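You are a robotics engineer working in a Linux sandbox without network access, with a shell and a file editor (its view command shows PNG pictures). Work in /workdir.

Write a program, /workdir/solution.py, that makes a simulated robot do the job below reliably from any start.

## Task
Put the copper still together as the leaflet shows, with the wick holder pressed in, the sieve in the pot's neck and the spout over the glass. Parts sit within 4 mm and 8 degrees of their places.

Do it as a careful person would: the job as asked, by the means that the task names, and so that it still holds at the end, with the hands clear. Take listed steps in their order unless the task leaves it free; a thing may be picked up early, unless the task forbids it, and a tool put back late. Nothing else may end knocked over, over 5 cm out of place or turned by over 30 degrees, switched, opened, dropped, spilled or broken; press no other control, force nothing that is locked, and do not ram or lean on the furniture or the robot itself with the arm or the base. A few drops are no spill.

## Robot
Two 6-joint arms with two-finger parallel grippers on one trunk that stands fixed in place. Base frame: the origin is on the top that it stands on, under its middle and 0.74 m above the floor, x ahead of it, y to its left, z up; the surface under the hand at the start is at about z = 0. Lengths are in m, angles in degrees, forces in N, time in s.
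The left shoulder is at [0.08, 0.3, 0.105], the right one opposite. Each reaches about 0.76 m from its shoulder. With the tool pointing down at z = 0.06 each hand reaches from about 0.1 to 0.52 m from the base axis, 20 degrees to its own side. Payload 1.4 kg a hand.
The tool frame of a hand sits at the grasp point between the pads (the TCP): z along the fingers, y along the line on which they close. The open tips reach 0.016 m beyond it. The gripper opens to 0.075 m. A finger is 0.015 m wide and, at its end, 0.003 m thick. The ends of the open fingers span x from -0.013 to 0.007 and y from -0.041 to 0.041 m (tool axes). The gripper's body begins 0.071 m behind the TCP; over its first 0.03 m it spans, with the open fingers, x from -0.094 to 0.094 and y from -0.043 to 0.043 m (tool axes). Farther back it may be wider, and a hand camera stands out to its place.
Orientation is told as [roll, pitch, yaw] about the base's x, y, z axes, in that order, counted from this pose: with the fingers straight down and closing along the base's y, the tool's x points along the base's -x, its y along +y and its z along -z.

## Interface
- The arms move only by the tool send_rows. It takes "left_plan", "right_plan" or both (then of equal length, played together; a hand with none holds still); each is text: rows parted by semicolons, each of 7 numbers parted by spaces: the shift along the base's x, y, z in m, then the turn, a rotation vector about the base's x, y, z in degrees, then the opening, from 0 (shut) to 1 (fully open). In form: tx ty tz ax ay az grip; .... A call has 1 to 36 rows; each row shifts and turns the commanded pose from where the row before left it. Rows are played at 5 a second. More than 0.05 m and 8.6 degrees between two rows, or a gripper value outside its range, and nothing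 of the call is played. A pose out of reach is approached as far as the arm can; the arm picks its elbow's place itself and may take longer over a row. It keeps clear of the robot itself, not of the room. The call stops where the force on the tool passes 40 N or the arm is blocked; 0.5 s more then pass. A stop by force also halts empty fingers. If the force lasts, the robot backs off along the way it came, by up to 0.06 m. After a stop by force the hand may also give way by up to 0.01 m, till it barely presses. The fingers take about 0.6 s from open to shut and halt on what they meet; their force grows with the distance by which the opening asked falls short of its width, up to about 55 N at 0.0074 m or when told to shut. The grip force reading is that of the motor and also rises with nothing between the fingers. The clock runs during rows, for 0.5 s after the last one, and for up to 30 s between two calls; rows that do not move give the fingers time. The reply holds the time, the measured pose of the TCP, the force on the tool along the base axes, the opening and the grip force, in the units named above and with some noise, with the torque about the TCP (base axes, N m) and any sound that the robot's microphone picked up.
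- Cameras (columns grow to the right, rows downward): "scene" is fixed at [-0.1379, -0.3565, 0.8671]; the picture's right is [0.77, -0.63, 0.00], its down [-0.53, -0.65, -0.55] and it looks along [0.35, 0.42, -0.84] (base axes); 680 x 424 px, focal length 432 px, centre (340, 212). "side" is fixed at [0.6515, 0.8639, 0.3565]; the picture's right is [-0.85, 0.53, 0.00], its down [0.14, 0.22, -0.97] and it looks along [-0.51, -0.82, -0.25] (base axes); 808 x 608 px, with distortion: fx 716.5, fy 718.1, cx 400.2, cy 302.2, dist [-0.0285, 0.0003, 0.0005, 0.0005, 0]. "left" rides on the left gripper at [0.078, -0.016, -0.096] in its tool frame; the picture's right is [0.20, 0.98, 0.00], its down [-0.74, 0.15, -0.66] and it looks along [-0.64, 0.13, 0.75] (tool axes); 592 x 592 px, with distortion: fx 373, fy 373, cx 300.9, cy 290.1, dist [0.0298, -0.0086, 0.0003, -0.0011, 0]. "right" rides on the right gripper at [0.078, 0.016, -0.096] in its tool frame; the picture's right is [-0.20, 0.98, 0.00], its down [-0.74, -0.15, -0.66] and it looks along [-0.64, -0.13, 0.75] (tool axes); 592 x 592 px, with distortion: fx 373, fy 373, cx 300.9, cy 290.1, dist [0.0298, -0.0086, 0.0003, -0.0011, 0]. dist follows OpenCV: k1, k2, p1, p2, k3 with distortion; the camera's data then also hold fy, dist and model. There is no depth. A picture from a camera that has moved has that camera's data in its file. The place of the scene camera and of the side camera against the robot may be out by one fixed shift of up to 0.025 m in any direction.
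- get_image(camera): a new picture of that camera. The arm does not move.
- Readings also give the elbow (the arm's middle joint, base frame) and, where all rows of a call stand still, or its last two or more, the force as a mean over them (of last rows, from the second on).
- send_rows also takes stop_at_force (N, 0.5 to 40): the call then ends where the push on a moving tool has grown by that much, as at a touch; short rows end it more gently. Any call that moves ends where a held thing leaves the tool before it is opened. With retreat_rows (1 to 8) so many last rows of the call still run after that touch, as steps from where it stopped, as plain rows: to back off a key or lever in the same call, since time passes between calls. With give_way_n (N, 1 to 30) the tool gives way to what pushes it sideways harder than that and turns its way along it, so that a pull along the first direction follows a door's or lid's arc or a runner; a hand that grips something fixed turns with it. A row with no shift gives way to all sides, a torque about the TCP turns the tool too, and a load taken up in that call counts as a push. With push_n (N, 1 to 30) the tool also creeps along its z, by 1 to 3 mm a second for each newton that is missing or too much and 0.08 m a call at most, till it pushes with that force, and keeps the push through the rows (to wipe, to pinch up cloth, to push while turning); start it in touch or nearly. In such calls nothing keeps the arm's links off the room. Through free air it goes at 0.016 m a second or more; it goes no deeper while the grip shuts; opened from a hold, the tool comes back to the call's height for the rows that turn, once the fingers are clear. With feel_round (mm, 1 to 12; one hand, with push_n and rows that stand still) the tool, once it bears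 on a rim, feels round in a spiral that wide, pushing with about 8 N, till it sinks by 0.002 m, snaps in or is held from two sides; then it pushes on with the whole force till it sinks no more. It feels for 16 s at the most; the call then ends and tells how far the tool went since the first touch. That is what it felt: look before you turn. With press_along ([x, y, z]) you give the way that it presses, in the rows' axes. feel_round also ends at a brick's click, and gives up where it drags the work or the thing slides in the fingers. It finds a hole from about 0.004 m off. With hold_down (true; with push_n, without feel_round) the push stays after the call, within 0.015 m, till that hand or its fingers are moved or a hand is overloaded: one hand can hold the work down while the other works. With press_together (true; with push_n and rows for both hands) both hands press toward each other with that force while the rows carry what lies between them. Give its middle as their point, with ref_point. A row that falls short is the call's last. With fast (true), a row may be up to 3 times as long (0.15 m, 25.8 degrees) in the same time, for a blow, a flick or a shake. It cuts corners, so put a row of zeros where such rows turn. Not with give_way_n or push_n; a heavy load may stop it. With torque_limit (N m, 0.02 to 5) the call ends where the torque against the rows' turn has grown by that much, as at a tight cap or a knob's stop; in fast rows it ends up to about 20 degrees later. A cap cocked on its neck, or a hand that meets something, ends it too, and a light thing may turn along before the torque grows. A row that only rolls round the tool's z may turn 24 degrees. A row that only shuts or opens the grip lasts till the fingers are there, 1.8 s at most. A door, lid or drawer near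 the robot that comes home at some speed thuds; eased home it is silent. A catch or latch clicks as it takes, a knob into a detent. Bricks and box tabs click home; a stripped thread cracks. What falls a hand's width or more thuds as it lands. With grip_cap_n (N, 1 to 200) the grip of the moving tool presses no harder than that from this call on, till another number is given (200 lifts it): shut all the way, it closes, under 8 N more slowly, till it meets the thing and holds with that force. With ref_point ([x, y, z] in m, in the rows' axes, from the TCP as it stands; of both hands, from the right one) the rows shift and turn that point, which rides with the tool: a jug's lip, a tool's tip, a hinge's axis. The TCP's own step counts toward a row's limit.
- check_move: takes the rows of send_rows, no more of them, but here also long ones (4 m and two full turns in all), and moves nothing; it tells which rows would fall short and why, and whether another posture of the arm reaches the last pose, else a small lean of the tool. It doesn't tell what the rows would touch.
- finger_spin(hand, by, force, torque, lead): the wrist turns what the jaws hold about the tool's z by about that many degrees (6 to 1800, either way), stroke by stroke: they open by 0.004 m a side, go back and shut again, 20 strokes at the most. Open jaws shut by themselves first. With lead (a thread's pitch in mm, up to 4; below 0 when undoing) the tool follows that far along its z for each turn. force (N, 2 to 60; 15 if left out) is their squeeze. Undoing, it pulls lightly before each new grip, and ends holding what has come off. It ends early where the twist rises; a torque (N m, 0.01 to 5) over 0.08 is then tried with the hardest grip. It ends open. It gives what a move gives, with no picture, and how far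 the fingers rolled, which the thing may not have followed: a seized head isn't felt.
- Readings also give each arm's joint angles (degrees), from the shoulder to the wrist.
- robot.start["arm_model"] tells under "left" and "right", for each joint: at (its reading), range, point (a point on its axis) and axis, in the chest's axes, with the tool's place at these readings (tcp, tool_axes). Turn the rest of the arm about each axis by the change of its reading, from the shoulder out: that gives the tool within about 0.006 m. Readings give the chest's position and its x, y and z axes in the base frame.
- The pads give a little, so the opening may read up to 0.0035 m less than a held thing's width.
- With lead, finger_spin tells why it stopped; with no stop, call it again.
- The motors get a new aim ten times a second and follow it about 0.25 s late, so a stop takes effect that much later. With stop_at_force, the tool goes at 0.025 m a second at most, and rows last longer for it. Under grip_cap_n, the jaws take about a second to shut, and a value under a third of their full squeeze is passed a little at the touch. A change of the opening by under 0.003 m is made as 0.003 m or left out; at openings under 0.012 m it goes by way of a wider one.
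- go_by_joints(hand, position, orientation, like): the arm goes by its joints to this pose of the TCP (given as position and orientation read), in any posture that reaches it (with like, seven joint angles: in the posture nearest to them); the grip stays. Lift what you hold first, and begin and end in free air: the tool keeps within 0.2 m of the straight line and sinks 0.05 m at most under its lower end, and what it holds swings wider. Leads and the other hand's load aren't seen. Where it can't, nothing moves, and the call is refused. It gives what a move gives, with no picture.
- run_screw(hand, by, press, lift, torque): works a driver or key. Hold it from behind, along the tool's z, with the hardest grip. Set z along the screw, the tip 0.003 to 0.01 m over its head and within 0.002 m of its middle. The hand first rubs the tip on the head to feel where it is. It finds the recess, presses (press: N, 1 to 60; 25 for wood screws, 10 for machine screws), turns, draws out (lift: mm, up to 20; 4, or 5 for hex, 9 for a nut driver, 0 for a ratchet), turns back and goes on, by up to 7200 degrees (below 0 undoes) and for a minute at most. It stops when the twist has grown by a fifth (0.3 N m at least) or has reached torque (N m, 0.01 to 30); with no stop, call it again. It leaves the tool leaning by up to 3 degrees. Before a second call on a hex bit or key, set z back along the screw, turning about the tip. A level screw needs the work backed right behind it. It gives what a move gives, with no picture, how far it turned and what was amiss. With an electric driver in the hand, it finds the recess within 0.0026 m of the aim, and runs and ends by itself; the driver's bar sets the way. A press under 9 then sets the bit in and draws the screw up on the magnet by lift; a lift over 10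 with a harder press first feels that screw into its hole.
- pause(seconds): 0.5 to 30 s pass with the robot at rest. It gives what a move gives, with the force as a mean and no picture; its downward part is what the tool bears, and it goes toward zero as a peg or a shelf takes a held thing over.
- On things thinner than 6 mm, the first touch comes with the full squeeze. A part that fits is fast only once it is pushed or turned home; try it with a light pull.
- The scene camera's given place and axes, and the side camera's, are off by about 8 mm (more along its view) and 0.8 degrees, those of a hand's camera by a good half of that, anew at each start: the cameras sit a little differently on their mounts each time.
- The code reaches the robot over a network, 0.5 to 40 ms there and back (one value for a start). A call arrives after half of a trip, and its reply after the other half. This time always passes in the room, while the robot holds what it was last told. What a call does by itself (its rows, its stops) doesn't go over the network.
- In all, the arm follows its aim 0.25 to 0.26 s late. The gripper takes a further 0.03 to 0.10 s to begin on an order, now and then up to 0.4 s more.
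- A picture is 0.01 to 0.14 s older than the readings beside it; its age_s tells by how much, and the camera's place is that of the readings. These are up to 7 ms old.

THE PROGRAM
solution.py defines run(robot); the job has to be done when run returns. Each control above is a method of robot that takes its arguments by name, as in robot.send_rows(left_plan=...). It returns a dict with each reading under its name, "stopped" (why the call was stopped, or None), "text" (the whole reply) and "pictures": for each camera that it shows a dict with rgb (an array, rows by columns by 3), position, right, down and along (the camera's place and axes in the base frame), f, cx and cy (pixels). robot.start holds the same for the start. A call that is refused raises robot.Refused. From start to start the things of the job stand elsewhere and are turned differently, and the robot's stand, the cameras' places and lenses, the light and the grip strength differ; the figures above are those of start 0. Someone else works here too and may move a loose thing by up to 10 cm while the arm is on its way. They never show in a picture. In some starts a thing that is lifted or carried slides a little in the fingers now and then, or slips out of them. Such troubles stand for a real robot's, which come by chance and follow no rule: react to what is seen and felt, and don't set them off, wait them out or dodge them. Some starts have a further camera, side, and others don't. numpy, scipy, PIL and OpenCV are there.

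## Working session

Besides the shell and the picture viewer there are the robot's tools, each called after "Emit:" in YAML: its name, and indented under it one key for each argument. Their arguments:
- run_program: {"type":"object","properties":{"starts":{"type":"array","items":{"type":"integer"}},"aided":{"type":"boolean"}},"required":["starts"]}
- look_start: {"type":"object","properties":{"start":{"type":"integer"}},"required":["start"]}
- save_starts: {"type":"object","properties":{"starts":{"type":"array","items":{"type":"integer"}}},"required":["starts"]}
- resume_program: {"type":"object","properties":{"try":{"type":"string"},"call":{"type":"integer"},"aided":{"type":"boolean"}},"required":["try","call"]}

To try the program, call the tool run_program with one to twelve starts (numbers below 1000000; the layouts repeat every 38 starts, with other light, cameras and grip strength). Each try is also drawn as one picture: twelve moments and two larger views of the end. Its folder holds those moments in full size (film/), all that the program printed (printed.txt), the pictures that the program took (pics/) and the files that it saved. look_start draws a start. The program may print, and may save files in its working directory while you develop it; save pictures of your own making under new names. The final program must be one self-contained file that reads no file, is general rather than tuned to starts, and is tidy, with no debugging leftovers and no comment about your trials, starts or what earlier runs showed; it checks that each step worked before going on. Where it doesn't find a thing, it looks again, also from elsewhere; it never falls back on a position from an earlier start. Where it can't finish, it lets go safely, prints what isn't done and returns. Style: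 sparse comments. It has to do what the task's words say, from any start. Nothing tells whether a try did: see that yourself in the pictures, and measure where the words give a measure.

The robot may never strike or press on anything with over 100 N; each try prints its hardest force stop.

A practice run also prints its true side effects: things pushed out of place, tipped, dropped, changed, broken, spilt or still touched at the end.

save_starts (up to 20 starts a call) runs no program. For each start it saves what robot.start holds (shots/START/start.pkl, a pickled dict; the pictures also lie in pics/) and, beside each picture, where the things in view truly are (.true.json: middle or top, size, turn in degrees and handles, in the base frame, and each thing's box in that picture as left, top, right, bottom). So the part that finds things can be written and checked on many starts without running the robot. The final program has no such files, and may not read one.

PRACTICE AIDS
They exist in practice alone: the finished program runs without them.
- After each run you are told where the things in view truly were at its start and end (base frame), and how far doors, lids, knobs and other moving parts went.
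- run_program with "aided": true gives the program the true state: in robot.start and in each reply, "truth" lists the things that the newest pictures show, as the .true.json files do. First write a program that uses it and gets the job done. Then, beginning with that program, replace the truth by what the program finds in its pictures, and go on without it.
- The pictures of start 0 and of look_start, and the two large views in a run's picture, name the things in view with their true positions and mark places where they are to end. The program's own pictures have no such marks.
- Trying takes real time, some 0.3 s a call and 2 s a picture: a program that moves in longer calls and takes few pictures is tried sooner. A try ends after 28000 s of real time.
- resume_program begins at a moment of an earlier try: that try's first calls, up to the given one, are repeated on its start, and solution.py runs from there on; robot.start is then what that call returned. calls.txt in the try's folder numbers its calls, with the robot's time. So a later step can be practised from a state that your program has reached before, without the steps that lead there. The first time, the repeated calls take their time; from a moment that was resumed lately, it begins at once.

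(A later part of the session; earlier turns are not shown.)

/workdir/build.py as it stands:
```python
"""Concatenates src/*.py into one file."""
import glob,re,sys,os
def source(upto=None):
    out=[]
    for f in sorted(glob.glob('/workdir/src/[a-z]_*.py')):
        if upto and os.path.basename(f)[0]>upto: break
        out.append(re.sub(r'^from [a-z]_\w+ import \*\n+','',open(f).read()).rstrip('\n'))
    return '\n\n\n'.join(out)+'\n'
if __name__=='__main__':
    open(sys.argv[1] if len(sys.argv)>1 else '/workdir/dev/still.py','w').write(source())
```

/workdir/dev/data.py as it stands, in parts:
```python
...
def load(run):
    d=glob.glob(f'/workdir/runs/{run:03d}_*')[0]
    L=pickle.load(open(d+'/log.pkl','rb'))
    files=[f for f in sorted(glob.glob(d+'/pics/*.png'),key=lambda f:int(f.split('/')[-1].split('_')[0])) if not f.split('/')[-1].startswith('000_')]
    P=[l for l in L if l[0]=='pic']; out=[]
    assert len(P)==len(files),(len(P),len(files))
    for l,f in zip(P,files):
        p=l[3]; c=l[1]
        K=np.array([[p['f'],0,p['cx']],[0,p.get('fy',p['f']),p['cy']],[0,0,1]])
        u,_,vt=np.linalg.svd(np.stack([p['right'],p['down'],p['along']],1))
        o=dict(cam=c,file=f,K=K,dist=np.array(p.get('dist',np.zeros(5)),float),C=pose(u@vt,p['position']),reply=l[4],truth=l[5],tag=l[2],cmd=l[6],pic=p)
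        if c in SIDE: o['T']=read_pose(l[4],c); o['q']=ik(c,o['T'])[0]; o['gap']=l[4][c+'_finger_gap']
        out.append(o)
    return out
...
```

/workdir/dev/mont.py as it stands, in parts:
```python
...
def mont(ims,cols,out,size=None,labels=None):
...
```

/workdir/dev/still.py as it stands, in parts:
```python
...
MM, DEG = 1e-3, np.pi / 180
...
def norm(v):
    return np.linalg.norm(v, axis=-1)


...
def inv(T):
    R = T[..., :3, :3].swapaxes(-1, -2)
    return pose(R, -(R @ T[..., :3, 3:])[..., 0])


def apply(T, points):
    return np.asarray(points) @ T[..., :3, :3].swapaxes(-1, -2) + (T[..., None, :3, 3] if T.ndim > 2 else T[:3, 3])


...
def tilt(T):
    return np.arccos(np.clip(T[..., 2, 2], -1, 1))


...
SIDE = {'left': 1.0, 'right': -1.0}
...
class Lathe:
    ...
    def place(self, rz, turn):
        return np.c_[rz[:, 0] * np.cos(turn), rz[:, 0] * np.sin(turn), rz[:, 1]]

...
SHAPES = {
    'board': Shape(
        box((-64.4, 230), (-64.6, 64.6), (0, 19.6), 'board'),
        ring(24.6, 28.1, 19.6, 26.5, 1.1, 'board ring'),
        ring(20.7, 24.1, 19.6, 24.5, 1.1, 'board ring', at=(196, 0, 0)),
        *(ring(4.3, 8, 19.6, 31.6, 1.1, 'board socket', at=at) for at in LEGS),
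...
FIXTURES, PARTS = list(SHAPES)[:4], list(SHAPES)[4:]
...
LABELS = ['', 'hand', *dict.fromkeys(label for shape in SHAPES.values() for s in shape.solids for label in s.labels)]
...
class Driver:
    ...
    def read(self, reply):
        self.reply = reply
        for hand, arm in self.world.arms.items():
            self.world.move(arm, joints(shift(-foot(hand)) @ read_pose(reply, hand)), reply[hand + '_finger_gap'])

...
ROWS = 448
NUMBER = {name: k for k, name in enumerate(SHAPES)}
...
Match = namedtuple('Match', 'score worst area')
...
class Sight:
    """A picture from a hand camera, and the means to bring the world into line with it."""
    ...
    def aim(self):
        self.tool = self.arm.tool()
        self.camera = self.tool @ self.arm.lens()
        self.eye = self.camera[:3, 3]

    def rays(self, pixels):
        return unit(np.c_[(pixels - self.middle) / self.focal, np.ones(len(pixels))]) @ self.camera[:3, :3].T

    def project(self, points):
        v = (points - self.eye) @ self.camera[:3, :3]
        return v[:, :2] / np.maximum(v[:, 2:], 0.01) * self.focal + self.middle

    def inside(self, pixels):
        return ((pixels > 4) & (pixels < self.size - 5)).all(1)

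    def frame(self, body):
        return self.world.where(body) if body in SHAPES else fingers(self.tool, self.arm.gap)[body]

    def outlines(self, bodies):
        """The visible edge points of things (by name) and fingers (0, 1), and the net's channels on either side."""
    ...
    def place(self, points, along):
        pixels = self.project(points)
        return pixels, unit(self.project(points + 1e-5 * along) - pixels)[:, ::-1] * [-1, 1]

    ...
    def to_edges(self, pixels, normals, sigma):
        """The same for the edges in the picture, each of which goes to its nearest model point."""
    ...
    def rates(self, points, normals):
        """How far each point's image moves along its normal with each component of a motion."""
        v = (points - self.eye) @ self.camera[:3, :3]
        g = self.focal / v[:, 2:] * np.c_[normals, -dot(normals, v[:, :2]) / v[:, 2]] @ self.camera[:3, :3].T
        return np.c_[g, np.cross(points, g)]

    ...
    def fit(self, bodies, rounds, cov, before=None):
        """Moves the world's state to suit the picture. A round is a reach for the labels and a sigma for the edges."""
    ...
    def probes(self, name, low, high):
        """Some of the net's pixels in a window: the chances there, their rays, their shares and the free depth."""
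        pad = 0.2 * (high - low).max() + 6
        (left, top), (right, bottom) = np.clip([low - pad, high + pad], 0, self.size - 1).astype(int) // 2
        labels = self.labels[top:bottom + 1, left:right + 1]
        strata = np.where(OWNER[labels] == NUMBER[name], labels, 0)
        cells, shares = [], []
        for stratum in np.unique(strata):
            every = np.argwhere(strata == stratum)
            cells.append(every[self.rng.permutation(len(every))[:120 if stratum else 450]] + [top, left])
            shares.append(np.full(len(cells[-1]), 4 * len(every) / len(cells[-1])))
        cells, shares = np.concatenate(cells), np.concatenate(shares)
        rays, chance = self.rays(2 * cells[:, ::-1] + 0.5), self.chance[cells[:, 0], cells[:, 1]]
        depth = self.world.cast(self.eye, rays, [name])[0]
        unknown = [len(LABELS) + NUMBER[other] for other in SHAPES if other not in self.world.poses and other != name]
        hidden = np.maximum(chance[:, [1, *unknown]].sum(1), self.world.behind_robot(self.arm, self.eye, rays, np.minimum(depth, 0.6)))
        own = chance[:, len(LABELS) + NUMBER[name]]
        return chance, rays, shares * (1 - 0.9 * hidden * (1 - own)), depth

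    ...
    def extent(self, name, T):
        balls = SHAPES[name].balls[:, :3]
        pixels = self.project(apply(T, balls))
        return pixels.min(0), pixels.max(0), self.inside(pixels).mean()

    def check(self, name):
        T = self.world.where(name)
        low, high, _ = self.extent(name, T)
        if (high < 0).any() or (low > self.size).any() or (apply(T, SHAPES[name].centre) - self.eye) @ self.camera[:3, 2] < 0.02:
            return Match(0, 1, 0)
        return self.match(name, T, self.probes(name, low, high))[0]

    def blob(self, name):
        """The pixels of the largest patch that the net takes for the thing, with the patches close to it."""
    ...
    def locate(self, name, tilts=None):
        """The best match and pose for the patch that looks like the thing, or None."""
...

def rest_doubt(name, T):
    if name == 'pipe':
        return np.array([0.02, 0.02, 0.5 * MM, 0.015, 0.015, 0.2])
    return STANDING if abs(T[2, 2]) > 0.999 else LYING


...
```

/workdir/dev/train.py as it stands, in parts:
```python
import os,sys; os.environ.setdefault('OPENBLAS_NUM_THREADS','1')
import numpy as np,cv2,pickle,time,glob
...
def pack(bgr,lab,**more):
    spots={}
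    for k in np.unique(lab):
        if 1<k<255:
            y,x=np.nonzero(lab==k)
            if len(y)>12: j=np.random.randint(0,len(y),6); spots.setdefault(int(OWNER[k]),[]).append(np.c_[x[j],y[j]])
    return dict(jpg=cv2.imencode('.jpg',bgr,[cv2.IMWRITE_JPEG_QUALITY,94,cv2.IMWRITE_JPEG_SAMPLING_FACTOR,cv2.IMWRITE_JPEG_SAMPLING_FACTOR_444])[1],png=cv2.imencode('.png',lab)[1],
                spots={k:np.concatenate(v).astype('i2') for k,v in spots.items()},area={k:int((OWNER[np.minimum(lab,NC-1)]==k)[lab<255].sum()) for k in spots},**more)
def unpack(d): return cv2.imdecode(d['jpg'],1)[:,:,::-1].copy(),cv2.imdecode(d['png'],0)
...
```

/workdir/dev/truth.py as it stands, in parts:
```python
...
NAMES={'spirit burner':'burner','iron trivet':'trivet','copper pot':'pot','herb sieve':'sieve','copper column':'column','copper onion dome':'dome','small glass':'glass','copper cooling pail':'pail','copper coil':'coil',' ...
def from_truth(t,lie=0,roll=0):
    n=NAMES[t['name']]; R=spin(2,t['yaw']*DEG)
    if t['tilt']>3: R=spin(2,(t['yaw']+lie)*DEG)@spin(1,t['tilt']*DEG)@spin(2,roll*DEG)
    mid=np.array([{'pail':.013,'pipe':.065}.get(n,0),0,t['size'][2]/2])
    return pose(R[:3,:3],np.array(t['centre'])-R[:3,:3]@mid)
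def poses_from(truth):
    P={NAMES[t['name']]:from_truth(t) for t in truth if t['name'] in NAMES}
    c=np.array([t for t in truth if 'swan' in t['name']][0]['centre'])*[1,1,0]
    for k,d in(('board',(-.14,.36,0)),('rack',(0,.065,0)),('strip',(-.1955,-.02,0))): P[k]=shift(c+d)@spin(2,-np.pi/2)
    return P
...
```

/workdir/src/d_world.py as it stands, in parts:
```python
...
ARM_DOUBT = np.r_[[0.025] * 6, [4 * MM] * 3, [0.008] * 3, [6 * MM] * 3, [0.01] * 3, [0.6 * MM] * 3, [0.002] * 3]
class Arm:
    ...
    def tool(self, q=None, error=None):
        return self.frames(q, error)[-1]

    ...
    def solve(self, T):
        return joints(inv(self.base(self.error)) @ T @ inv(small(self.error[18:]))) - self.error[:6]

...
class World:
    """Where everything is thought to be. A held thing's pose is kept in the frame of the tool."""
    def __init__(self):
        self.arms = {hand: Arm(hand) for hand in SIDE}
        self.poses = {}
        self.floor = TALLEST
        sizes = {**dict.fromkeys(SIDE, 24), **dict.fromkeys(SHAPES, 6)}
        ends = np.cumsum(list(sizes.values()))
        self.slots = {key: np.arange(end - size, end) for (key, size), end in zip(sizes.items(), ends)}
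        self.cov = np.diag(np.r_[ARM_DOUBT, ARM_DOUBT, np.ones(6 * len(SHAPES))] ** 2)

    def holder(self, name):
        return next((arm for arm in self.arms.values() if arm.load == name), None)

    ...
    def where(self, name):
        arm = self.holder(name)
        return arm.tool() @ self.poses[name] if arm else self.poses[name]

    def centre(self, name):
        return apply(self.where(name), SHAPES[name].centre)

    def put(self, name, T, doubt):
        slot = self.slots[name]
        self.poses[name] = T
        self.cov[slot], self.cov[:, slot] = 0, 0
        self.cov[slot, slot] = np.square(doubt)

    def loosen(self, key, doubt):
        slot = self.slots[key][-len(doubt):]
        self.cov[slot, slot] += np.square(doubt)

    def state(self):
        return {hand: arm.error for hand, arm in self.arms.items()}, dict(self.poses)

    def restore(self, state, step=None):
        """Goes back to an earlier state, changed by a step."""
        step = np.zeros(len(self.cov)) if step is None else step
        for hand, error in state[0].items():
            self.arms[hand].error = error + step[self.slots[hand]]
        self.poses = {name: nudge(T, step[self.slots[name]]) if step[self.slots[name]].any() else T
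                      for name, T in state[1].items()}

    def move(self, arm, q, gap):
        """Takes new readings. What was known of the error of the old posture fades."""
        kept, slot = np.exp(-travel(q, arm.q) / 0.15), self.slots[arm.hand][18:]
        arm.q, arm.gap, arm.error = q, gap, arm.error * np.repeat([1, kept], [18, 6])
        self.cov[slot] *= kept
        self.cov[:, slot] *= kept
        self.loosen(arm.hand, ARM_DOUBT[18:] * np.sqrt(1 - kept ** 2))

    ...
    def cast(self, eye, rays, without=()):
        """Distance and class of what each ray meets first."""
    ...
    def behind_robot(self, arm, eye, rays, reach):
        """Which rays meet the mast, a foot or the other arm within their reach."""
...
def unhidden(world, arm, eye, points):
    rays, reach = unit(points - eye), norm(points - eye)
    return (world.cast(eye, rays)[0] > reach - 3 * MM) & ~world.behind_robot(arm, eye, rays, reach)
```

```bash
cd /workdir && python3 - <<'E'
s=open('src/g_sight.py').read()
s=s.replace('''

def rest_doubt(name, T):''','''
    # ------------------------------------------------------------ taking the picture in

    def in_view(self, name):
        T, shape = self.world.where(name), SHAPES[name]
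        v = apply(inv(self.camera) @ T, shape.centre)
        return norm(v) - shape.radius < 0.65 and v[2] > 0.8 * abs(v[:2]).max() - 1.5 * shape.radius

    def rough(self, names, before):
        """Brings the middles of the things onto those of their patches."""
        world, (state, x) = self.world, before
        doubts = {name: self.doubt(name) for name in names}
        names = [name for name in names if doubts[name] > 3 and name != 'leaflet']
        for _ in range(2 if names else 0):
            motions, H, g = self.motions(names), 0 * world.cov, 0 * x
            for name in names:
                T, gate = world.where(name), min(3 * doubts[name], 70)
                low, high, shown = self.extent(name, T)
                if shown < 0.5:
                    continue
                probes = self.probes(name, low - gate, high + gate)
                match, middles = self.match(name, T, probes)
                drawn, seen = self.project(self.eye + np.array(middles))
                area = probes[2] @ probes[0][:, len(LABELS) + NUMBER[name]]
                if match.area > 60 and 0.45 < area / match.area < 2.2 and norm(seen - drawn) < gate + 8:
                    rows = self.rates(np.tile(world.centre(name), (2, 1)), np.eye(2)) @ motions[name]
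                    weight = 1 / (2 + np.sqrt(area) * (0.05 + 0.3 * abs(np.log(area / match.area)))) ** 2
                    H, g = H + weight * rows.T @ rows, g + weight * (seen - drawn) @ rows
            x = np.linalg.solve(np.eye(len(x)) + world.cov @ H, world.cov @ (g + H @ x))
            world.restore(state, x)
            self.aim()
        return (state, x), max([doubts[name] for name in names], default=0)

    def better(self, name, old):
        """A pose that suits the picture clearly better than the known one, or None."""
        world, pixels = self.world, self.blob(name)
        if pixels is None or (old.score > 0.2 and len(pixels) < 70):
            return None
        if name in PARTS and not self.inside(np.r_[pixels - 1, pixels + 1]).all() and old.score > 0.2:
            return None
        match, T = self.locate(name) or (Match(0, 0, 0), None)
        if match.score < max(0.6, old.score + 0.06) or self.extent(name, T)[2] < (0.45 if name in FIXTURES else 0.7):
            return None
        if name in world.poses and old.area < 0.5 * match.area and proof(match) < world.proof[name]:
            if proof(match) < 0.5 or norm(apply(T, SHAPES[name].centre) - world.centre(name)) > 0.14:
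                return None
        return T

    def absorb(self, search=SHAPES):
        """Updates the world from the picture, seeking these things anew if need be. Returns how each thing matches."""
        world = self.world
        world.loosen(self.arm.hand, ARM_DOUBT * np.repeat([0.01, 0.25], [18, 6]))
        names = [name for name in world.poses if self.in_view(name)]
        hand = [] if self.arm.load else [0, 1]
        before, doubt = self.rough(names, (world.state(), np.zeros(len(world.cov))))
        before, _ = self.fit(names + hand, [(16, 0), (7, 0)] if doubt > 5 else [(7, 0)], world.cov, before)
        matches = {name: self.check(name) for name in names}
        for name in search:
            old = matches.get(name, Match(0, 0, 0))
            T = None if world.holder(name) or (old.score > 0.7 and old.worst > 0.35) else self.better(name, old)
            if T is not None:
                world.put(name, T, rest_doubt(name, T))
                before[0][1][name], before[1][world.slots[name]] = T, 0
                matches[name] = self.check(name)
        names = [name for name, match in matches.items() if match.score > 0.45]
        _, H = self.fit(names + hand, [(6, 2), (4, 1.2)], world.cov, before)
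        cov = np.linalg.solve(np.eye(len(H)) + world.cov @ H, world.cov)
        world.cov = (cov + cov.T) / 2
        for name in names:
            matches[name] = self.check(name)
            world.proof[name] = max(world.proof[name], proof(matches[name]))
            world.loosen(name, [0.08 * MM, 0.08 * MM, 0, 0, 0, 0.001])
        return matches


def proof(match):
    return match.score * min(1, np.sqrt(match.area / 600))


def rest_doubt(name, T):''')
s=s.replace("(left, top), (right, bottom) = np.clip([low - pad, high + pad], 0, self.size - 1).astype(int) // 2","(left, top), (right, bottom) = np.clip([low - pad, high + pad], 0, self.size - 1).astype(int) // 2")
open('src/g_sight.py','w').write(s)
s=open('src/d_world.py').read()
s=s.replace("        self.poses = {}\n","        self.poses, self.proof = {}, {}\n").replace("        self.poses[name] = T\n        self.cov[slot], self.cov[:, slot] = 0, 0","        self.poses[name], self.proof[name] = T, 0\n        self.cov[slot], self.cov[:, slot] = 0, 0")
open('src/d_world.py','w').write(s)
E
python3 build.py
cat > dev/label.py <<'E'
import os,sys; os.environ.setdefault('OPENBLAS_NUM_THREADS','1')
from truth import *
import still,pickle,glob,time,train
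cv2.setNumThreads(1)
np.set_printoptions(precision=2,suppress=True,linewidth=200)
def shots(d):
    L=pickle.load(open(d+'/log.pkl','rb'))
    files=[f for f in sorted(glob.glob(d+'/pics/*.png'),key=lambda f:int(f.split('/')[-1].split('_')[0])) if not f.split('/')[-1].startswith('000_')]
    assert len(files)==len(L)
    for l,f in zip(L,files): l['pic']['rgb']=cv2.imread(f)[:,:,::-1].copy(); l['file']=f
    return L
def setq(w,l):
    for h,a in w.arms.items(): w.move(a,l['q'][h],l['gap'][h])
def support(s,bodies,sig=1.2):
    out={}
    for o in s.outlines(bodies):
        T=s.frame(o.body); p,n=s.place(apply(T,o.points),o.along@T[:3,:3].T); m,c=s.to_edges(p,n,sig); out[o.body]=(float((c*np.exp(-.5*(m/.8)**2)).sum()),len(c))
    return out
def render(s,ignore=()):
    w=s.world; y,x=np.mgrid[:ROWS,:592]; rays=s.rays(np.c_[x.ravel(),y.ravel()]); t,k=w.cast(s.eye,rays); k=k.astype('u1')
    k[(k>1)&(s.eye[2]+np.where(k>1,t,0)*rays[:,2]<-.0005)]=0
    sub=(slice(1,None,4),)*2; r4=rays.reshape(ROWS,592,3)[sub].reshape(-1,3); t4=cv2.dilate(np.where(k>1,t,0).reshape(ROWS,592).astype('f'),np.ones((5,5),'u1'))[sub].ravel()
    hid=w.behind_robot(s.arm,s.eye,r4,t4).reshape(ROWS//4,148).repeat(4,0).repeat(4,1).ravel()
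    k[hid&(k>1)]=255; k[(k==1)&(t>.17)&(norm(s.eye+np.minimum(t,1)[:,None]*rays-s.tool[:3,3])>.13)]=255
    for c,r in ignore:
        c=np.array(c)-s.eye; k[(c@c-(rays@c)**2<r*r)&(rays@c>0)&(t>norm(c)-r)]=255
    k=k.reshape(ROWS,592); hand=(k==1).astype('u1'); k[(cv2.morphologyEx(hand,cv2.MORPH_GRADIENT,np.ones((7,7),'u1'))>0)&(y>345)]=255
    return k
COL=np.random.default_rng(1).integers(40,255,(256,3)).astype('u1'); COL[0]=0; COL[255]=255
def tint(rgb,l):
    im=rgb[:,:,::-1].copy(); e=(l!=np.roll(l,1,0))|(l!=np.roll(l,1,1)); m=l>1; im[m]=im[m]*.75+COL[l][m]*.25; im[e]=(0,255,0); return im[::-1,::-1]
def label(d):
    L=shots(d); w=World(); S=[]; tr={}
    for l in L[::-1]:
        for t in l['truth']:
            if t['name'] in NAMES: tr[NAMES[t['name']]]=t
    first=dict(tr); lying=[n for n,t in tr.items() if 3<t['tilt']<177]; now={}
    def follow(l,cur):
        for t in l['truth']:
            n=NAMES.get(t['name'])
            if n and n not in lying and (norm(np.subtract(t['centre'],cur[n]['centre']))>.0015): cur[n]=t; put(n,t)
    def put(n,t): w.put(n,from_truth(t),[.0004,.0004,1e-4,.001,.001,.01] if n!='pipe' else [.0004,.0004,.0005,.01,.01,.01])
    for n,T in poses_from(first.values()).items():
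        if n in FIXTURES[:3]: w.put(n,T,[.0015,.0015,1e-4,.001,.001,.004])
        elif n not in lying: put(n,first[n])
    w.loosen('leaflet',[.002,.002,.002,.01,.01,.01])
    for l in L: setq(w,l); S.append(Sight(w,w.arms[l['hand']],l['pic']))
    def sweep(order,after=None):
        for i in order:
            l,s=L[i],S[i]; setq(w,l); follow(l,tr); s.aim(); l['m']=s.absorb([]); l['err']=s.arm.error
            if after: after(i)
    every=list(range(len(L))); sweep(every)
    for h in SIDE: w.loosen(h,ARM_DOUBT*np.repeat([.15,1],[18,6]))
    sweep(every[::-1]); bad=[]; info={}
    for n in lying:
        t=first[n]; c=np.array(t['centre']); views=[]
        if max(norm(np.subtract(u['centre'],c)) for l in L for u in l['truth'] if u['name']==t['name'])>.003: bad.append(n); continue
        for l,s in zip(L,S):
            setq(w,l); s.arm.error=l['err']; s.aim()
            if s.inside(s.project(c[None]))[0] and unhidden(w,s.arm,s.eye,c[None])[0]: views.append((norm(c-s.eye),l,s))
        views=sorted(views,key=lambda v:v[0])[:4]; keep=w.state(); res=[]
        def trial(T,rounds):
            tot=0; w.poses[n]=T; doubt=np.zeros(len(w.cov)); doubt[w.slots[n]]=[.001,.001,.0007,.04,.04,.04]
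            for _,l,s in views:
                setq(w,l); s.arm.error=l['err']; s.aim()
                if rounds: s.fit([n],rounds,np.diag(doubt**2))
                a,b=support(s,[n],1.2 if rounds else 2).get(n,(0,0)); tot+=a-.15*b
            return tot,w.poses[n]
        still.LABEL_TRUST=.3
        res=[trial(from_truth(t,lie,roll),[]) for lie in(0,90,180,270) for roll in(range(0,360,20) if n=='coil' else [0])]
        res=sorted([trial(T,[(6,2.5),(4,1.3)]) for _,T in sorted(res,key=lambda r:-r[0])[:5 if n=='coil' else 4]],key=lambda r:-r[0])
        T=res[0][1]; info[n]=(round(res[0][0]),round(res[1][0]),round((np.arctan2(T[1,2],T[0,2])/DEG-t['yaw'])%360),round(tilt(T)/DEG),(1e3*(apply(T,SHAPES[n].centre*[0,0,1])-c)).round(1))
        w.restore(keep); w.put(n,T,[.001,.001,.0007,.05,.05,.05])
        if not views: bad.append(n); del w.poses[n]
    still.LABEL_TRUST=.3
    sweep(every); out=[]; qa=[]
    def emit(i):
        l,s=L[i],S[i]; sup=support(s,[n for n in w.poses if s.in_view(n)]); a,b=np.sum([v for k,v in sup.items()]+[(0,1)],0)
        ign=[(u['centre'],max(u['size'])*.7) for u in l['truth'] if NAMES.get(u['name']) in bad]
        qa.append(a/b if b>60 else .5); out.append(train.pack(s.rgb[:,:,::-1],render(s,ign),qa=qa[-1],sup=sup,file=l['file']))
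        l['camera'],l['poses']=s.camera,dict(w.poses)
    sweep(every[::-1],emit)
    B=w.poses['board']; rel=lambda n:np.r_[(inv(B)@w.poses[n])[:2,3]*1e3].round(1)
    print(d[-7:],'qa %.2f %.2f'%(np.median(qa),min(qa)),info,bad,[k for k in PARTS if k not in first],rel('strip'),rel('rack'),flush=True)
    for l in L: l['pic'].pop('rgb')
    k=d.split('start')[-1]; pickle.dump(out,open(f'/workdir/data/s{k}.pkl','wb')); pickle.dump(L,open(f'/workdir/data/fit{k}.pkl','wb')); still.LABEL_TRUST=1
    return out
def show(D,path='/workdir/tmp/a.jpg',cols=4,size=(444,336)):
    import mont; mont.mont([tint(*train.unpack(d)) for d in D],cols,path,size,['%.2f'%d.get('qa',0) for d in D])
if __name__=='__main__':
    for k in sys.argv[1:]: label(glob.glob(f'/workdir/runs/01[0-3]_start{k}')[0])
E
sleep 200; cat tmp/train1.log
```

```text
166 pictures 163466 weights
500 0.14 1.7441
1000 0.28 1.1267
1500 0.41 0.9957
```

```bash
cd /workdir; ls -la src dev data; tail -5 tmp/train1.log; ps aux | grep python | head
```

```text
data:
total 14684
drwxr-xr-x  2 agent agent     4096 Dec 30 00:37 .
drwxr-xr-x 10 agent agent     4096 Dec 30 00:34 ..
-rw-r--r--  1 agent agent 13716479 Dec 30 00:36 boot.pkl
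-rw-r--r--  1 agent agent   654722 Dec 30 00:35 w0.pkl
-rw-r--r--  1 agent agent   654722 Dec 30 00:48 w1.pkl

dev:
total 252
drwxr-xr-x  3 agent agent  4096 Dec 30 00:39 .
drwxr-xr-x 10 agent agent  4096 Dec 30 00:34 ..
drwxr-xr-x  2 agent agent  4096 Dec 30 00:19 __pycache__
-rw-r--r--  1 agent agent  7884 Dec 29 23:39 ba.py
-rw-r--r--  1 agent agent  2718 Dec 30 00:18 collect.py
-rw-r--r--  1 agent agent  2728 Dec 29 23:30 data.py
-rw-r--r--  1 agent agent  1566 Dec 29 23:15 errfit.py
-rw-r--r--  1 agent agent  5963 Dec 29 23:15 ex.py
-rw-r--r--  1 agent agent  9616 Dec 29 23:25 geom.py
-rw-r--r--  1 agent agent  3684 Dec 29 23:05 kin.py
-rw-r--r--  1 agent agent  5873 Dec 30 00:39 label.py
-rw-r--r--  1 agent agent 81651 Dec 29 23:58 layouts.pkl
-rw-r--r--  1 agent agent   849 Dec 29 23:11 mont.py
-rw-r--r--  1 agent agent  6817 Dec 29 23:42 params.json
-rw-r--r--  1 agent agent  7522 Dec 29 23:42 pmodel.py
-rw-r--r--  1 agent agent  4176 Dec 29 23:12 sfm.py
-rw-r--r--  1 agent agent 63714 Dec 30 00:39 still.py
-rw-r--r--  1 agent agent  9624 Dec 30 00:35 train.py
-rw-r--r--  1 agent agent  1889 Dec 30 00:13 truth.py

src:
total 84
drwxr-xr-x  2 agent agent  4096 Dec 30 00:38 .
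drwxr-xr-x 10 agent agent  4096 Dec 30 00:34 ..
-rw-r--r--  1 agent agent  4840 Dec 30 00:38 a_kin.py
-rw-r--r--  1 agent agent 10176 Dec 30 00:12 b_geom.py
-rw-r--r--  1 agent agent  5764 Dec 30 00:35 c_models.py
-rw-r--r--  1 agent agent 15133 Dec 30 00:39 d_world.py
-rw-r--r--  1 agent agent  2978 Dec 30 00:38 e_motion.py
-rw-r--r--  1 agent agent  1916 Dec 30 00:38 f_net.py
-rw-r--r--  1 agent agent 23036 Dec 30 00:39 g_sight.py
2000 0.54 0.8666
2500 0.67 0.7758
3000 0.81 0.7004
3500 0.94 0.6219
done 3711
agent     3768  0.0  0.0   4320  2676 ?        S    01:12   0:00 grep python
```

```bash
cd /workdir; cat src/a_kin.py src/b_geom.py
```

```text
"""Puts the copper still together with two arms and their hand cameras."""
import base64
import zlib
from collections import namedtuple
from functools import cache, cached_property

import cv2
import numpy as np
from scipy.sparse.csgraph import dijkstra
from scipy.spatial import ConvexHull, cKDTree
from scipy.spatial.transform import Rotation

MM, DEG = 1e-3, np.pi / 180
UP = np.array([0.0, 0.0, 1.0])
FAR = 0.05


class Trouble(Exception):
    """A step did not go as planned."""


# ---------------------------------------------------------------- poses

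def dot(a, b):
    return (a * b).sum(-1)


def norm(v):
    return np.linalg.norm(v, axis=-1)


def unit(v):
    v = np.asarray(v, float)
    return v / np.maximum(norm(v), 1e-12)[..., None]


def pose(R=None, p=(0, 0, 0)):
    p = np.asarray(p, float)
    R = np.eye(3) if R is None else np.asarray(R, float)
    T = np.zeros(np.broadcast_shapes(R.shape[:-2], p.shape[:-1]) + (4, 4))
    T[..., :3, :3], T[..., :3, 3], T[..., 3, 3] = R, p, 1
    return T


def shift(p):
    return pose(None, p)


def spin(axis, angle):
    """Turns about the x, y or z axis (0, 1, 2)."""
    c, s, i, j = np.cos(angle), np.sin(angle), (axis + 1) % 3, (axis + 2) % 3
    T = np.zeros(np.shape(angle) + (4, 4)) + np.eye(4)
    T[..., i, i], T[..., i, j], T[..., j, i], T[..., j, j] = c, -s, s, c
    return T


def inv(T):
    R = T[..., :3, :3].swapaxes(-1, -2)
    return pose(R, -(R @ T[..., :3, 3:])[..., 0])


def apply(T, points):
    return np.asarray(points) @ T[..., :3, :3].swapaxes(-1, -2) + (T[..., None, :3, 3] if T.ndim > 2 else T[:3, 3])


def nudge(T, step):
    """T shifted by step[:3] and turned about its origin by step[3:], both in the outer axes."""
    return pose(Rotation.from_rotvec(step[..., 3:]).as_matrix() @ T[..., :3, :3], T[..., :3, 3] + step[..., :3])


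def offset(A, B):
    """The step that nudges A to B."""
    turn = Rotation.from_matrix(B[..., :3, :3] @ A[..., :3, :3].swapaxes(-1, -2)).as_rotvec()
    return np.concatenate([B[..., :3, 3] - A[..., :3, 3], turn], -1)


def small(step):
    return nudge(np.eye(4), np.asarray(step, float))


def tilt(T):
    return np.arccos(np.clip(T[..., 2, 2], -1, 1))


# ---------------------------------------------------------------- kinematics

SIDE = {'left': 1.0, 'right': -1.0}
DOWN = np.diag([-1.0, 1.0, -1.0])
UPPER, FORE, FORE_BEND, WRIST, TOOL_Z, TOOL_X = 0.264, 0.25224, 13.76 * DEG, 0.074, 0.1663, 0.044
LIMITS = DEG * np.array([[-145, -80, 42, -88, -80, -118], [145, 110, 165, 88, 80, 118]])
FULL = 0.075


def foot(hand):
    return np.array([0.06, 0.3 * SIDE[hand], 0.105])


def links(q):
    """Frames of the upper arm, forearm, wrist and tool, from the arm's foot."""
    q = np.moveaxis(np.asarray(q, float), -1, 0)
    upper = spin(2, q[0]) @ shift([0.02, 0, 0]) @ spin(1, q[1])
    fore = upper @ shift([0, 0, UPPER]) @ spin(1, q[2])
    wrist = fore @ shift([-FORE * np.sin(FORE_BEND), 0, FORE * np.cos(FORE_BEND)]) @ spin(1, q[3])
    tool = wrist @ shift([0, 0, WRIST]) @ spin(0, -q[4]) @ spin(2, q[5]) @ shift([TOOL_X, 0, TOOL_Z])
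    return upper, fore, wrist, tool


def joints(T):
    """Joint angles for tool poses given from the arm's foot; out of reach, the elbow is straight."""
    x, z = T[..., :3, 0], T[..., :3, 2]
    knuckle = T[..., :3, 3] - TOOL_Z * z - TOOL_X * x
    q0 = np.arctan2(knuckle[..., 1], knuckle[..., 0])
    out = np.stack([np.cos(q0), np.sin(q0), 0 * q0], -1)
    across = np.cross(UP, out)
    pitch = np.arctan2(dot(z, out), z[..., 2]) % (2 * np.pi)
    r, h = dot(knuckle, out) - 0.02 - WRIST * np.sin(pitch), knuckle[..., 2] - WRIST * np.cos(pitch)
    bend = np.arccos(np.clip((r * r + h * h - UPPER ** 2 - FORE ** 2) / (2 * UPPER * FORE), -1, 1))
    q1 = np.arctan2(r, h) - np.arctan2(FORE * np.sin(bend), UPPER + FORE * np.cos(bend))
    x0 = out * np.cos(pitch)[..., None] - UP * np.sin(pitch)[..., None]
    return np.stack([q0, q1, bend + FORE_BEND, pitch - q1 - bend - FORE_BEND,
                     np.arcsin(np.clip(dot(z, across), -1, 1)), np.arctan2(dot(x, np.cross(z, x0)), dot(x, x0))], -1)


def room(q):
    """How far the joints are from their limits and the wrist from the base axis, as an angle."""
    elbow, pitch = q[..., 1] + q[..., 2], q[..., 1:4].sum(-1)
    out = 0.02 + UPPER * np.sin(q[..., 1]) + FORE * np.sin(elbow - FORE_BEND) + WRIST * np.sin(pitch)
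    return np.minimum(np.minimum(q - LIMITS[0], LIMITS[1] - q).min(-1), 4 * (out - 0.06))


def read_pose(reply, hand):
    R = Rotation.from_euler('xyz', reply[hand + '_orientation'], degrees=True).as_matrix() @ DOWN
    return pose(R, reply[hand + '_position'])


def mount(hand):
    s = SIDE[hand]
    u, _, vt = np.linalg.svd([[0.2031 * s, -0.7389, -0.6425], [0.9792, 0.1533 * s, 0.1333 * s], [0, -0.6562, 0.7546]])
    return pose(u @ vt, [0.078, -0.016 * s, -0.096])
from a_kin import *


# ---------------------------------------------------------------- solids

def spread(counts):
    """For runs of the given lengths: the run of each element and the fraction along it."""
    counts = np.maximum(np.ceil(counts), 1).astype(int)
    run = np.repeat(np.arange(len(counts)), counts)
    return run, (np.arange(len(run)) - (np.cumsum(counts) - counts)[run] + 0.5) / counts[run]


def bezier(points, count):
    a, b, c, d = np.array(points, float)
    t = np.linspace(0, 1, count)[:, None]
    return (1 - t) ** 3 * a + 3 * t * (1 - t) ** 2 * b + 3 * t * t * (1 - t) * c + t ** 3 * d


class Lathe:
    """A turned solid about z. Profile rows: radius, height (mm) and the label of the faces from there on."""

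    def __init__(self, profile, at=(0, 0, 0), notch=0.0):
        self.rz = np.array([p[:2] for p in profile], float) * MM
        self.at, self.notch, self.labels = np.array(at, float) * MM, notch * MM, []
        for p in profile[:-1]:
            self.labels.append(p[2] if len(p) > 2 else self.labels[-1])
        self.step = np.diff(self.rz, axis=0)
        self.normal = unit(self.step[:, ::-1] * [1, -1])
        middle = (self.rz[:, 1].min() + self.rz[:, 1].max()) / 2
        self.centre, self.radius = self.at + middle * UP, norm(self.rz - [0, middle]).max()

    def kept(self, x, y):
        return (x < 0) | (abs(y) >= self.notch)

    def place(self, rz, turn):
        return np.c_[rz[:, 0] * np.cos(turn), rz[:, 0] * np.sin(turn), rz[:, 1]]

    def hit(self, eye, rays):
        o = eye - self.at
        (r0, z0), (dr, dz) = self.rz[:-1].T, self.step.T
        flat = abs(dz) < 1e-7
        slope = dr / np.where(flat, 1, dz)
        aa, ab = dot(rays[:, :2], rays[:, :2])[:, None], (rays[:, :2] @ o[:2])[:, None]
        rise = rays[:, 2:] + 1e-12
        a, b = r0 + slope * (o[2] - z0), slope * rise
        A, B = aa - b * b, ab - a * b
        disc = B * B - A * (o[:2] @ o[:2] - a * a)
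        t = (-B - np.sign(dz) * np.sqrt(np.maximum(disc, 0))) / (A + 1e-18)
        u = np.where(disc > 0, (o[2] + t * rise - z0) / np.where(flat, 1, dz), -1)
        t[:, flat] = (z0[flat] - o[2]) / rise
        r2 = o[:2] @ o[:2] + t[:, flat] * (2 * ab + t[:, flat] * aa)
        u[:, flat] = (np.sqrt(np.maximum(r2, 0)) - r0[flat]) / dr[flat]
        ok = (u >= 0) & (u <= 1) & (t > 0)
        if self.notch:
            ok &= self.kept(o[0] + t * rays[:, :1], o[1] + t * rays[:, 1:2])
        t[~ok] = np.inf
        return t.min(1), t.argmin(1)

    def edges(self, eye, spacing):
        """Points on the creases and the outline, their directions and the outward normals there."""
        o = eye - self.at
        far, bearing = np.hypot(o[0], o[1]), np.arctan2(o[1], o[0])
        (r, z), n, before = self.rz[:-1].T, self.normal, np.roll(self.normal, 1, 0)
        i, u = spread(2 * np.pi * r / spacing)
        turn = 2 * np.pi * u
        view = np.c_[far * np.cos(turn - bearing) - r[i], o[2] - z[i]]
        front, front_before = dot(view, n[i]) > 0, dot(view, before[i]) > 0
        crease = (dot(n, before) < 0.8) | (np.array(self.labels) != np.roll(self.labels, 1))
        ok = (r[i] > 0) & ((front != front_before) | (front & crease[i]))
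        i, turn = i[ok], turn[ok]
        c = (r - n[:, 1] * (o[2] - z) / (n[:, 0] + 1e-12)) / (far + 1e-12)
        j, u = spread(norm(self.step) / spacing)
        j, u = j[abs(c[j]) < 1], u[abs(c[j]) < 1]
        side = bearing + np.r_[np.arccos(c[j]), -np.arccos(c[j])]
        j, u = np.tile(j, 2), np.tile(u, 2)
        points = self.place(np.r_[self.rz[i], self.rz[j] + u[:, None] * self.step[j]], np.r_[turn, side])
        along = np.r_[np.c_[-np.sin(turn), np.cos(turn), 0 * turn], unit(self.place(self.step[j], side))]
        out = self.place(np.r_[unit(n + before)[i], n[j]], np.r_[turn, side])
        ok = self.kept(points[:, 0], points[:, 1])
        return points[ok] + self.at, along[ok], out[ok]

    @cached_property
    def field(self):
        cell, corner = 0.5 * MM, np.array([0, self.rz[:, 1].min() - FAR])
        solid = np.zeros(((self.rz.max(0) + FAR - corner) / cell + 2).astype(int)[::-1], np.uint8)
        cv2.fillPoly(solid, [np.rint((self.rz - corner) / cell).astype(np.int32)], 1)
        inside, outside = (cv2.distanceTransform(m, cv2.DIST_L2, cv2.DIST_MASK_PRECISE) for m in (solid, 1 - solid))
        return cell, corner[1], (outside - inside) * cell

    def distance(self, points):
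        cell, low, field = self.field
        x, y, z = (points - self.at).T
        row = np.clip((z - low) / cell + 0.5, 0, len(field) - 1).astype(int)
        return field[row, np.minimum(np.hypot(x, y) / cell + 0.5, field.shape[1] - 1).astype(int)]

    def balls(self, spacing):
        j, u = spread(norm(self.step) / spacing)
        rz = self.rz[j] + (u - u[np.searchsorted(j, j)])[:, None] * self.step[j]
        i, u = spread(2 * np.pi * rz[:, 0] / spacing)
        return np.c_[self.place(rz[i], 2 * np.pi * u) + self.at, 0 * u]


class Tube:
    """A round tube along a path (mm)."""

    def __init__(self, path, thickness, label):
        self.path, self.bore, self.labels = np.array(path, float) * MM, thickness * MM / 2, [label]
        self.beads = self.middle(0.4 * self.bore)
        self.tree = cKDTree(self.beads)
        self.centre = (self.path.min(0) + self.path.max(0)) / 2
        self.radius = norm(self.path - self.centre).max() + self.bore

    def middle(self, spacing):
        length = np.r_[0, np.cumsum(norm(np.diff(self.path, axis=0)))]
        s = np.linspace(0, length[-1], int(length[-1] / spacing) + 2)
        return np.stack([np.interp(s, length, a) for a in self.path.T], 1)

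    def hit(self, eye, rays):
        c = self.beads - eye
        mid = rays @ c.T
        i, j = np.nonzero(mid > np.sqrt(np.maximum(dot(c, c) - self.bore ** 2, 0)))
        t = np.full(len(rays), np.inf)
        np.minimum.at(t, i, mid[i, j] - np.sqrt(np.maximum(mid[i, j] ** 2 - dot(c, c)[j] + self.bore ** 2, 0)))
        return t, np.zeros(len(t), int)

    def edges(self, eye, spacing):
        mid = self.middle(spacing)
        along = unit(np.gradient(mid, axis=0))
        view = eye - mid - along * dot(eye - mid, along)[:, None]
        lean = np.minimum(self.bore / norm(view), 1)[:, None]
        side = np.cross(along, unit(view)) * np.sqrt(1 - lean ** 2)
        out = np.r_[unit(view) * lean + side, unit(view) * lean - side]
        return np.r_[mid, mid] + self.bore * out, np.r_[along, along], out

    def distance(self, points):
        return self.tree.query(points, distance_upper_bound=2 * FAR)[0] - self.bore

    def balls(self, spacing):
        mid = self.middle(spacing)
        return np.c_[mid, np.full(len(mid), self.bore)]


class Hull:
    """The convex hull of some corners (mm)."""

    def __init__(self, corners, label):
        self.corners, self.labels = np.array(corners, float) * MM, [label]
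        hull = ConvexHull(self.corners)
        self.planes = np.unique(hull.equations.round(9), axis=0)
        n = hull.equations[:, :3]
        sides = np.array([(*np.delete(hull.simplices[f], k), f, g) for f in range(len(n))
                          for k, g in enumerate(hull.neighbors[f]) if f < g and n[f] @ n[g] < 0.9999])
        self.ends, self.faces = sides[:, :2], n[sides[:, 2:]]
        self.centre = (self.corners.min(0) + self.corners.max(0)) / 2
        self.radius = norm(self.corners - self.centre).max()

    def hit(self, eye, rays):
        rate = rays @ self.planes[:, :3].T + 1e-15
        t = -(self.planes[:, :3] @ eye + self.planes[:, 3]) / rate
        near, far = np.where(rate < 0, t, -np.inf).max(1), np.where(rate > 0, t, np.inf).min(1)
        return np.where((near < far) & (near > 0), near, np.inf), np.zeros(len(t), int)

    def edges(self, eye, spacing):
        a, b = self.corners[self.ends.T]
        front = dot(self.faces, (eye - a)[:, None]) > 0
        shown = (front[:, 0] != front[:, 1]) | (front[:, 0] & (dot(self.faces[:, 0], self.faces[:, 1]) < 0.8))
        i, u = spread(norm(b - a) / spacing)
        i, u = i[shown[i]], u[shown[i]]
        return a[i] + (b - a)[i] * u[:, None], unit(b - a)[i], unit(self.faces.sum(1))[i]

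    def distance(self, points):
        return (self.planes[:, :3] @ points.T + self.planes[:, 3:]).max(0)

    def balls(self, spacing):
        return np.c_[self.corners, np.zeros(len(self.corners))]


def box(xs, ys, zs, label=''):
    return Hull([(x, y, z) for x in xs for y in ys for z in zs], label)


class Shape:
    """Some solids that make one body."""

    def __init__(self, *solids):
        self.solids = solids
        points = np.concatenate([s.balls(5 * MM) for s in solids])
        self.low, self.high = (points[:, :3] - points[:, 3:]).min(0), (points[:, :3] + points[:, 3:]).max(0)
        self.centre = (self.low + self.high) / 2
        self.radius = (norm(points[:, :3] - self.centre) + points[:, 3]).max() + MM

    @cached_property
    def balls(self):
        spacing = 4 * MM + self.radius / 7
        balls = np.concatenate([s.balls(spacing) for s in self.solids])
        balls = balls[np.argsort(-norm(balls[:, :3] - self.centre))]
        return balls[np.unique(np.rint(balls[:, :3] / spacing), axis=0, return_index=True)[1]]

    @cached_property
    def classes(self):
        return [np.array([LABELS.index(label) for label in s.labels]) for s in self.solids]

    def cast(self, T, eye, rays):
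        """Distance to the first face that each ray meets, and the class of that face."""
        eye, rays = apply(inv(T), eye), rays @ T[:3, :3]
        best, kind = np.full(len(rays), np.inf), np.zeros(len(rays), int)
        for solid, classes in zip(self.solids, self.classes):
            c = solid.centre - eye
            mid = rays @ c
            near = np.flatnonzero((c @ c - mid * mid < solid.radius ** 2) & (mid > -solid.radius))
            if len(near):
                t, face = solid.hit(eye, rays[near])
                nearer = t < best[near]
                best[near[nearer]], kind[near[nearer]] = t[nearer], classes[face[nearer]]
        return best, kind

    def distance(self, points):
        return np.min([s.distance(points) for s in self.solids], 0)
```

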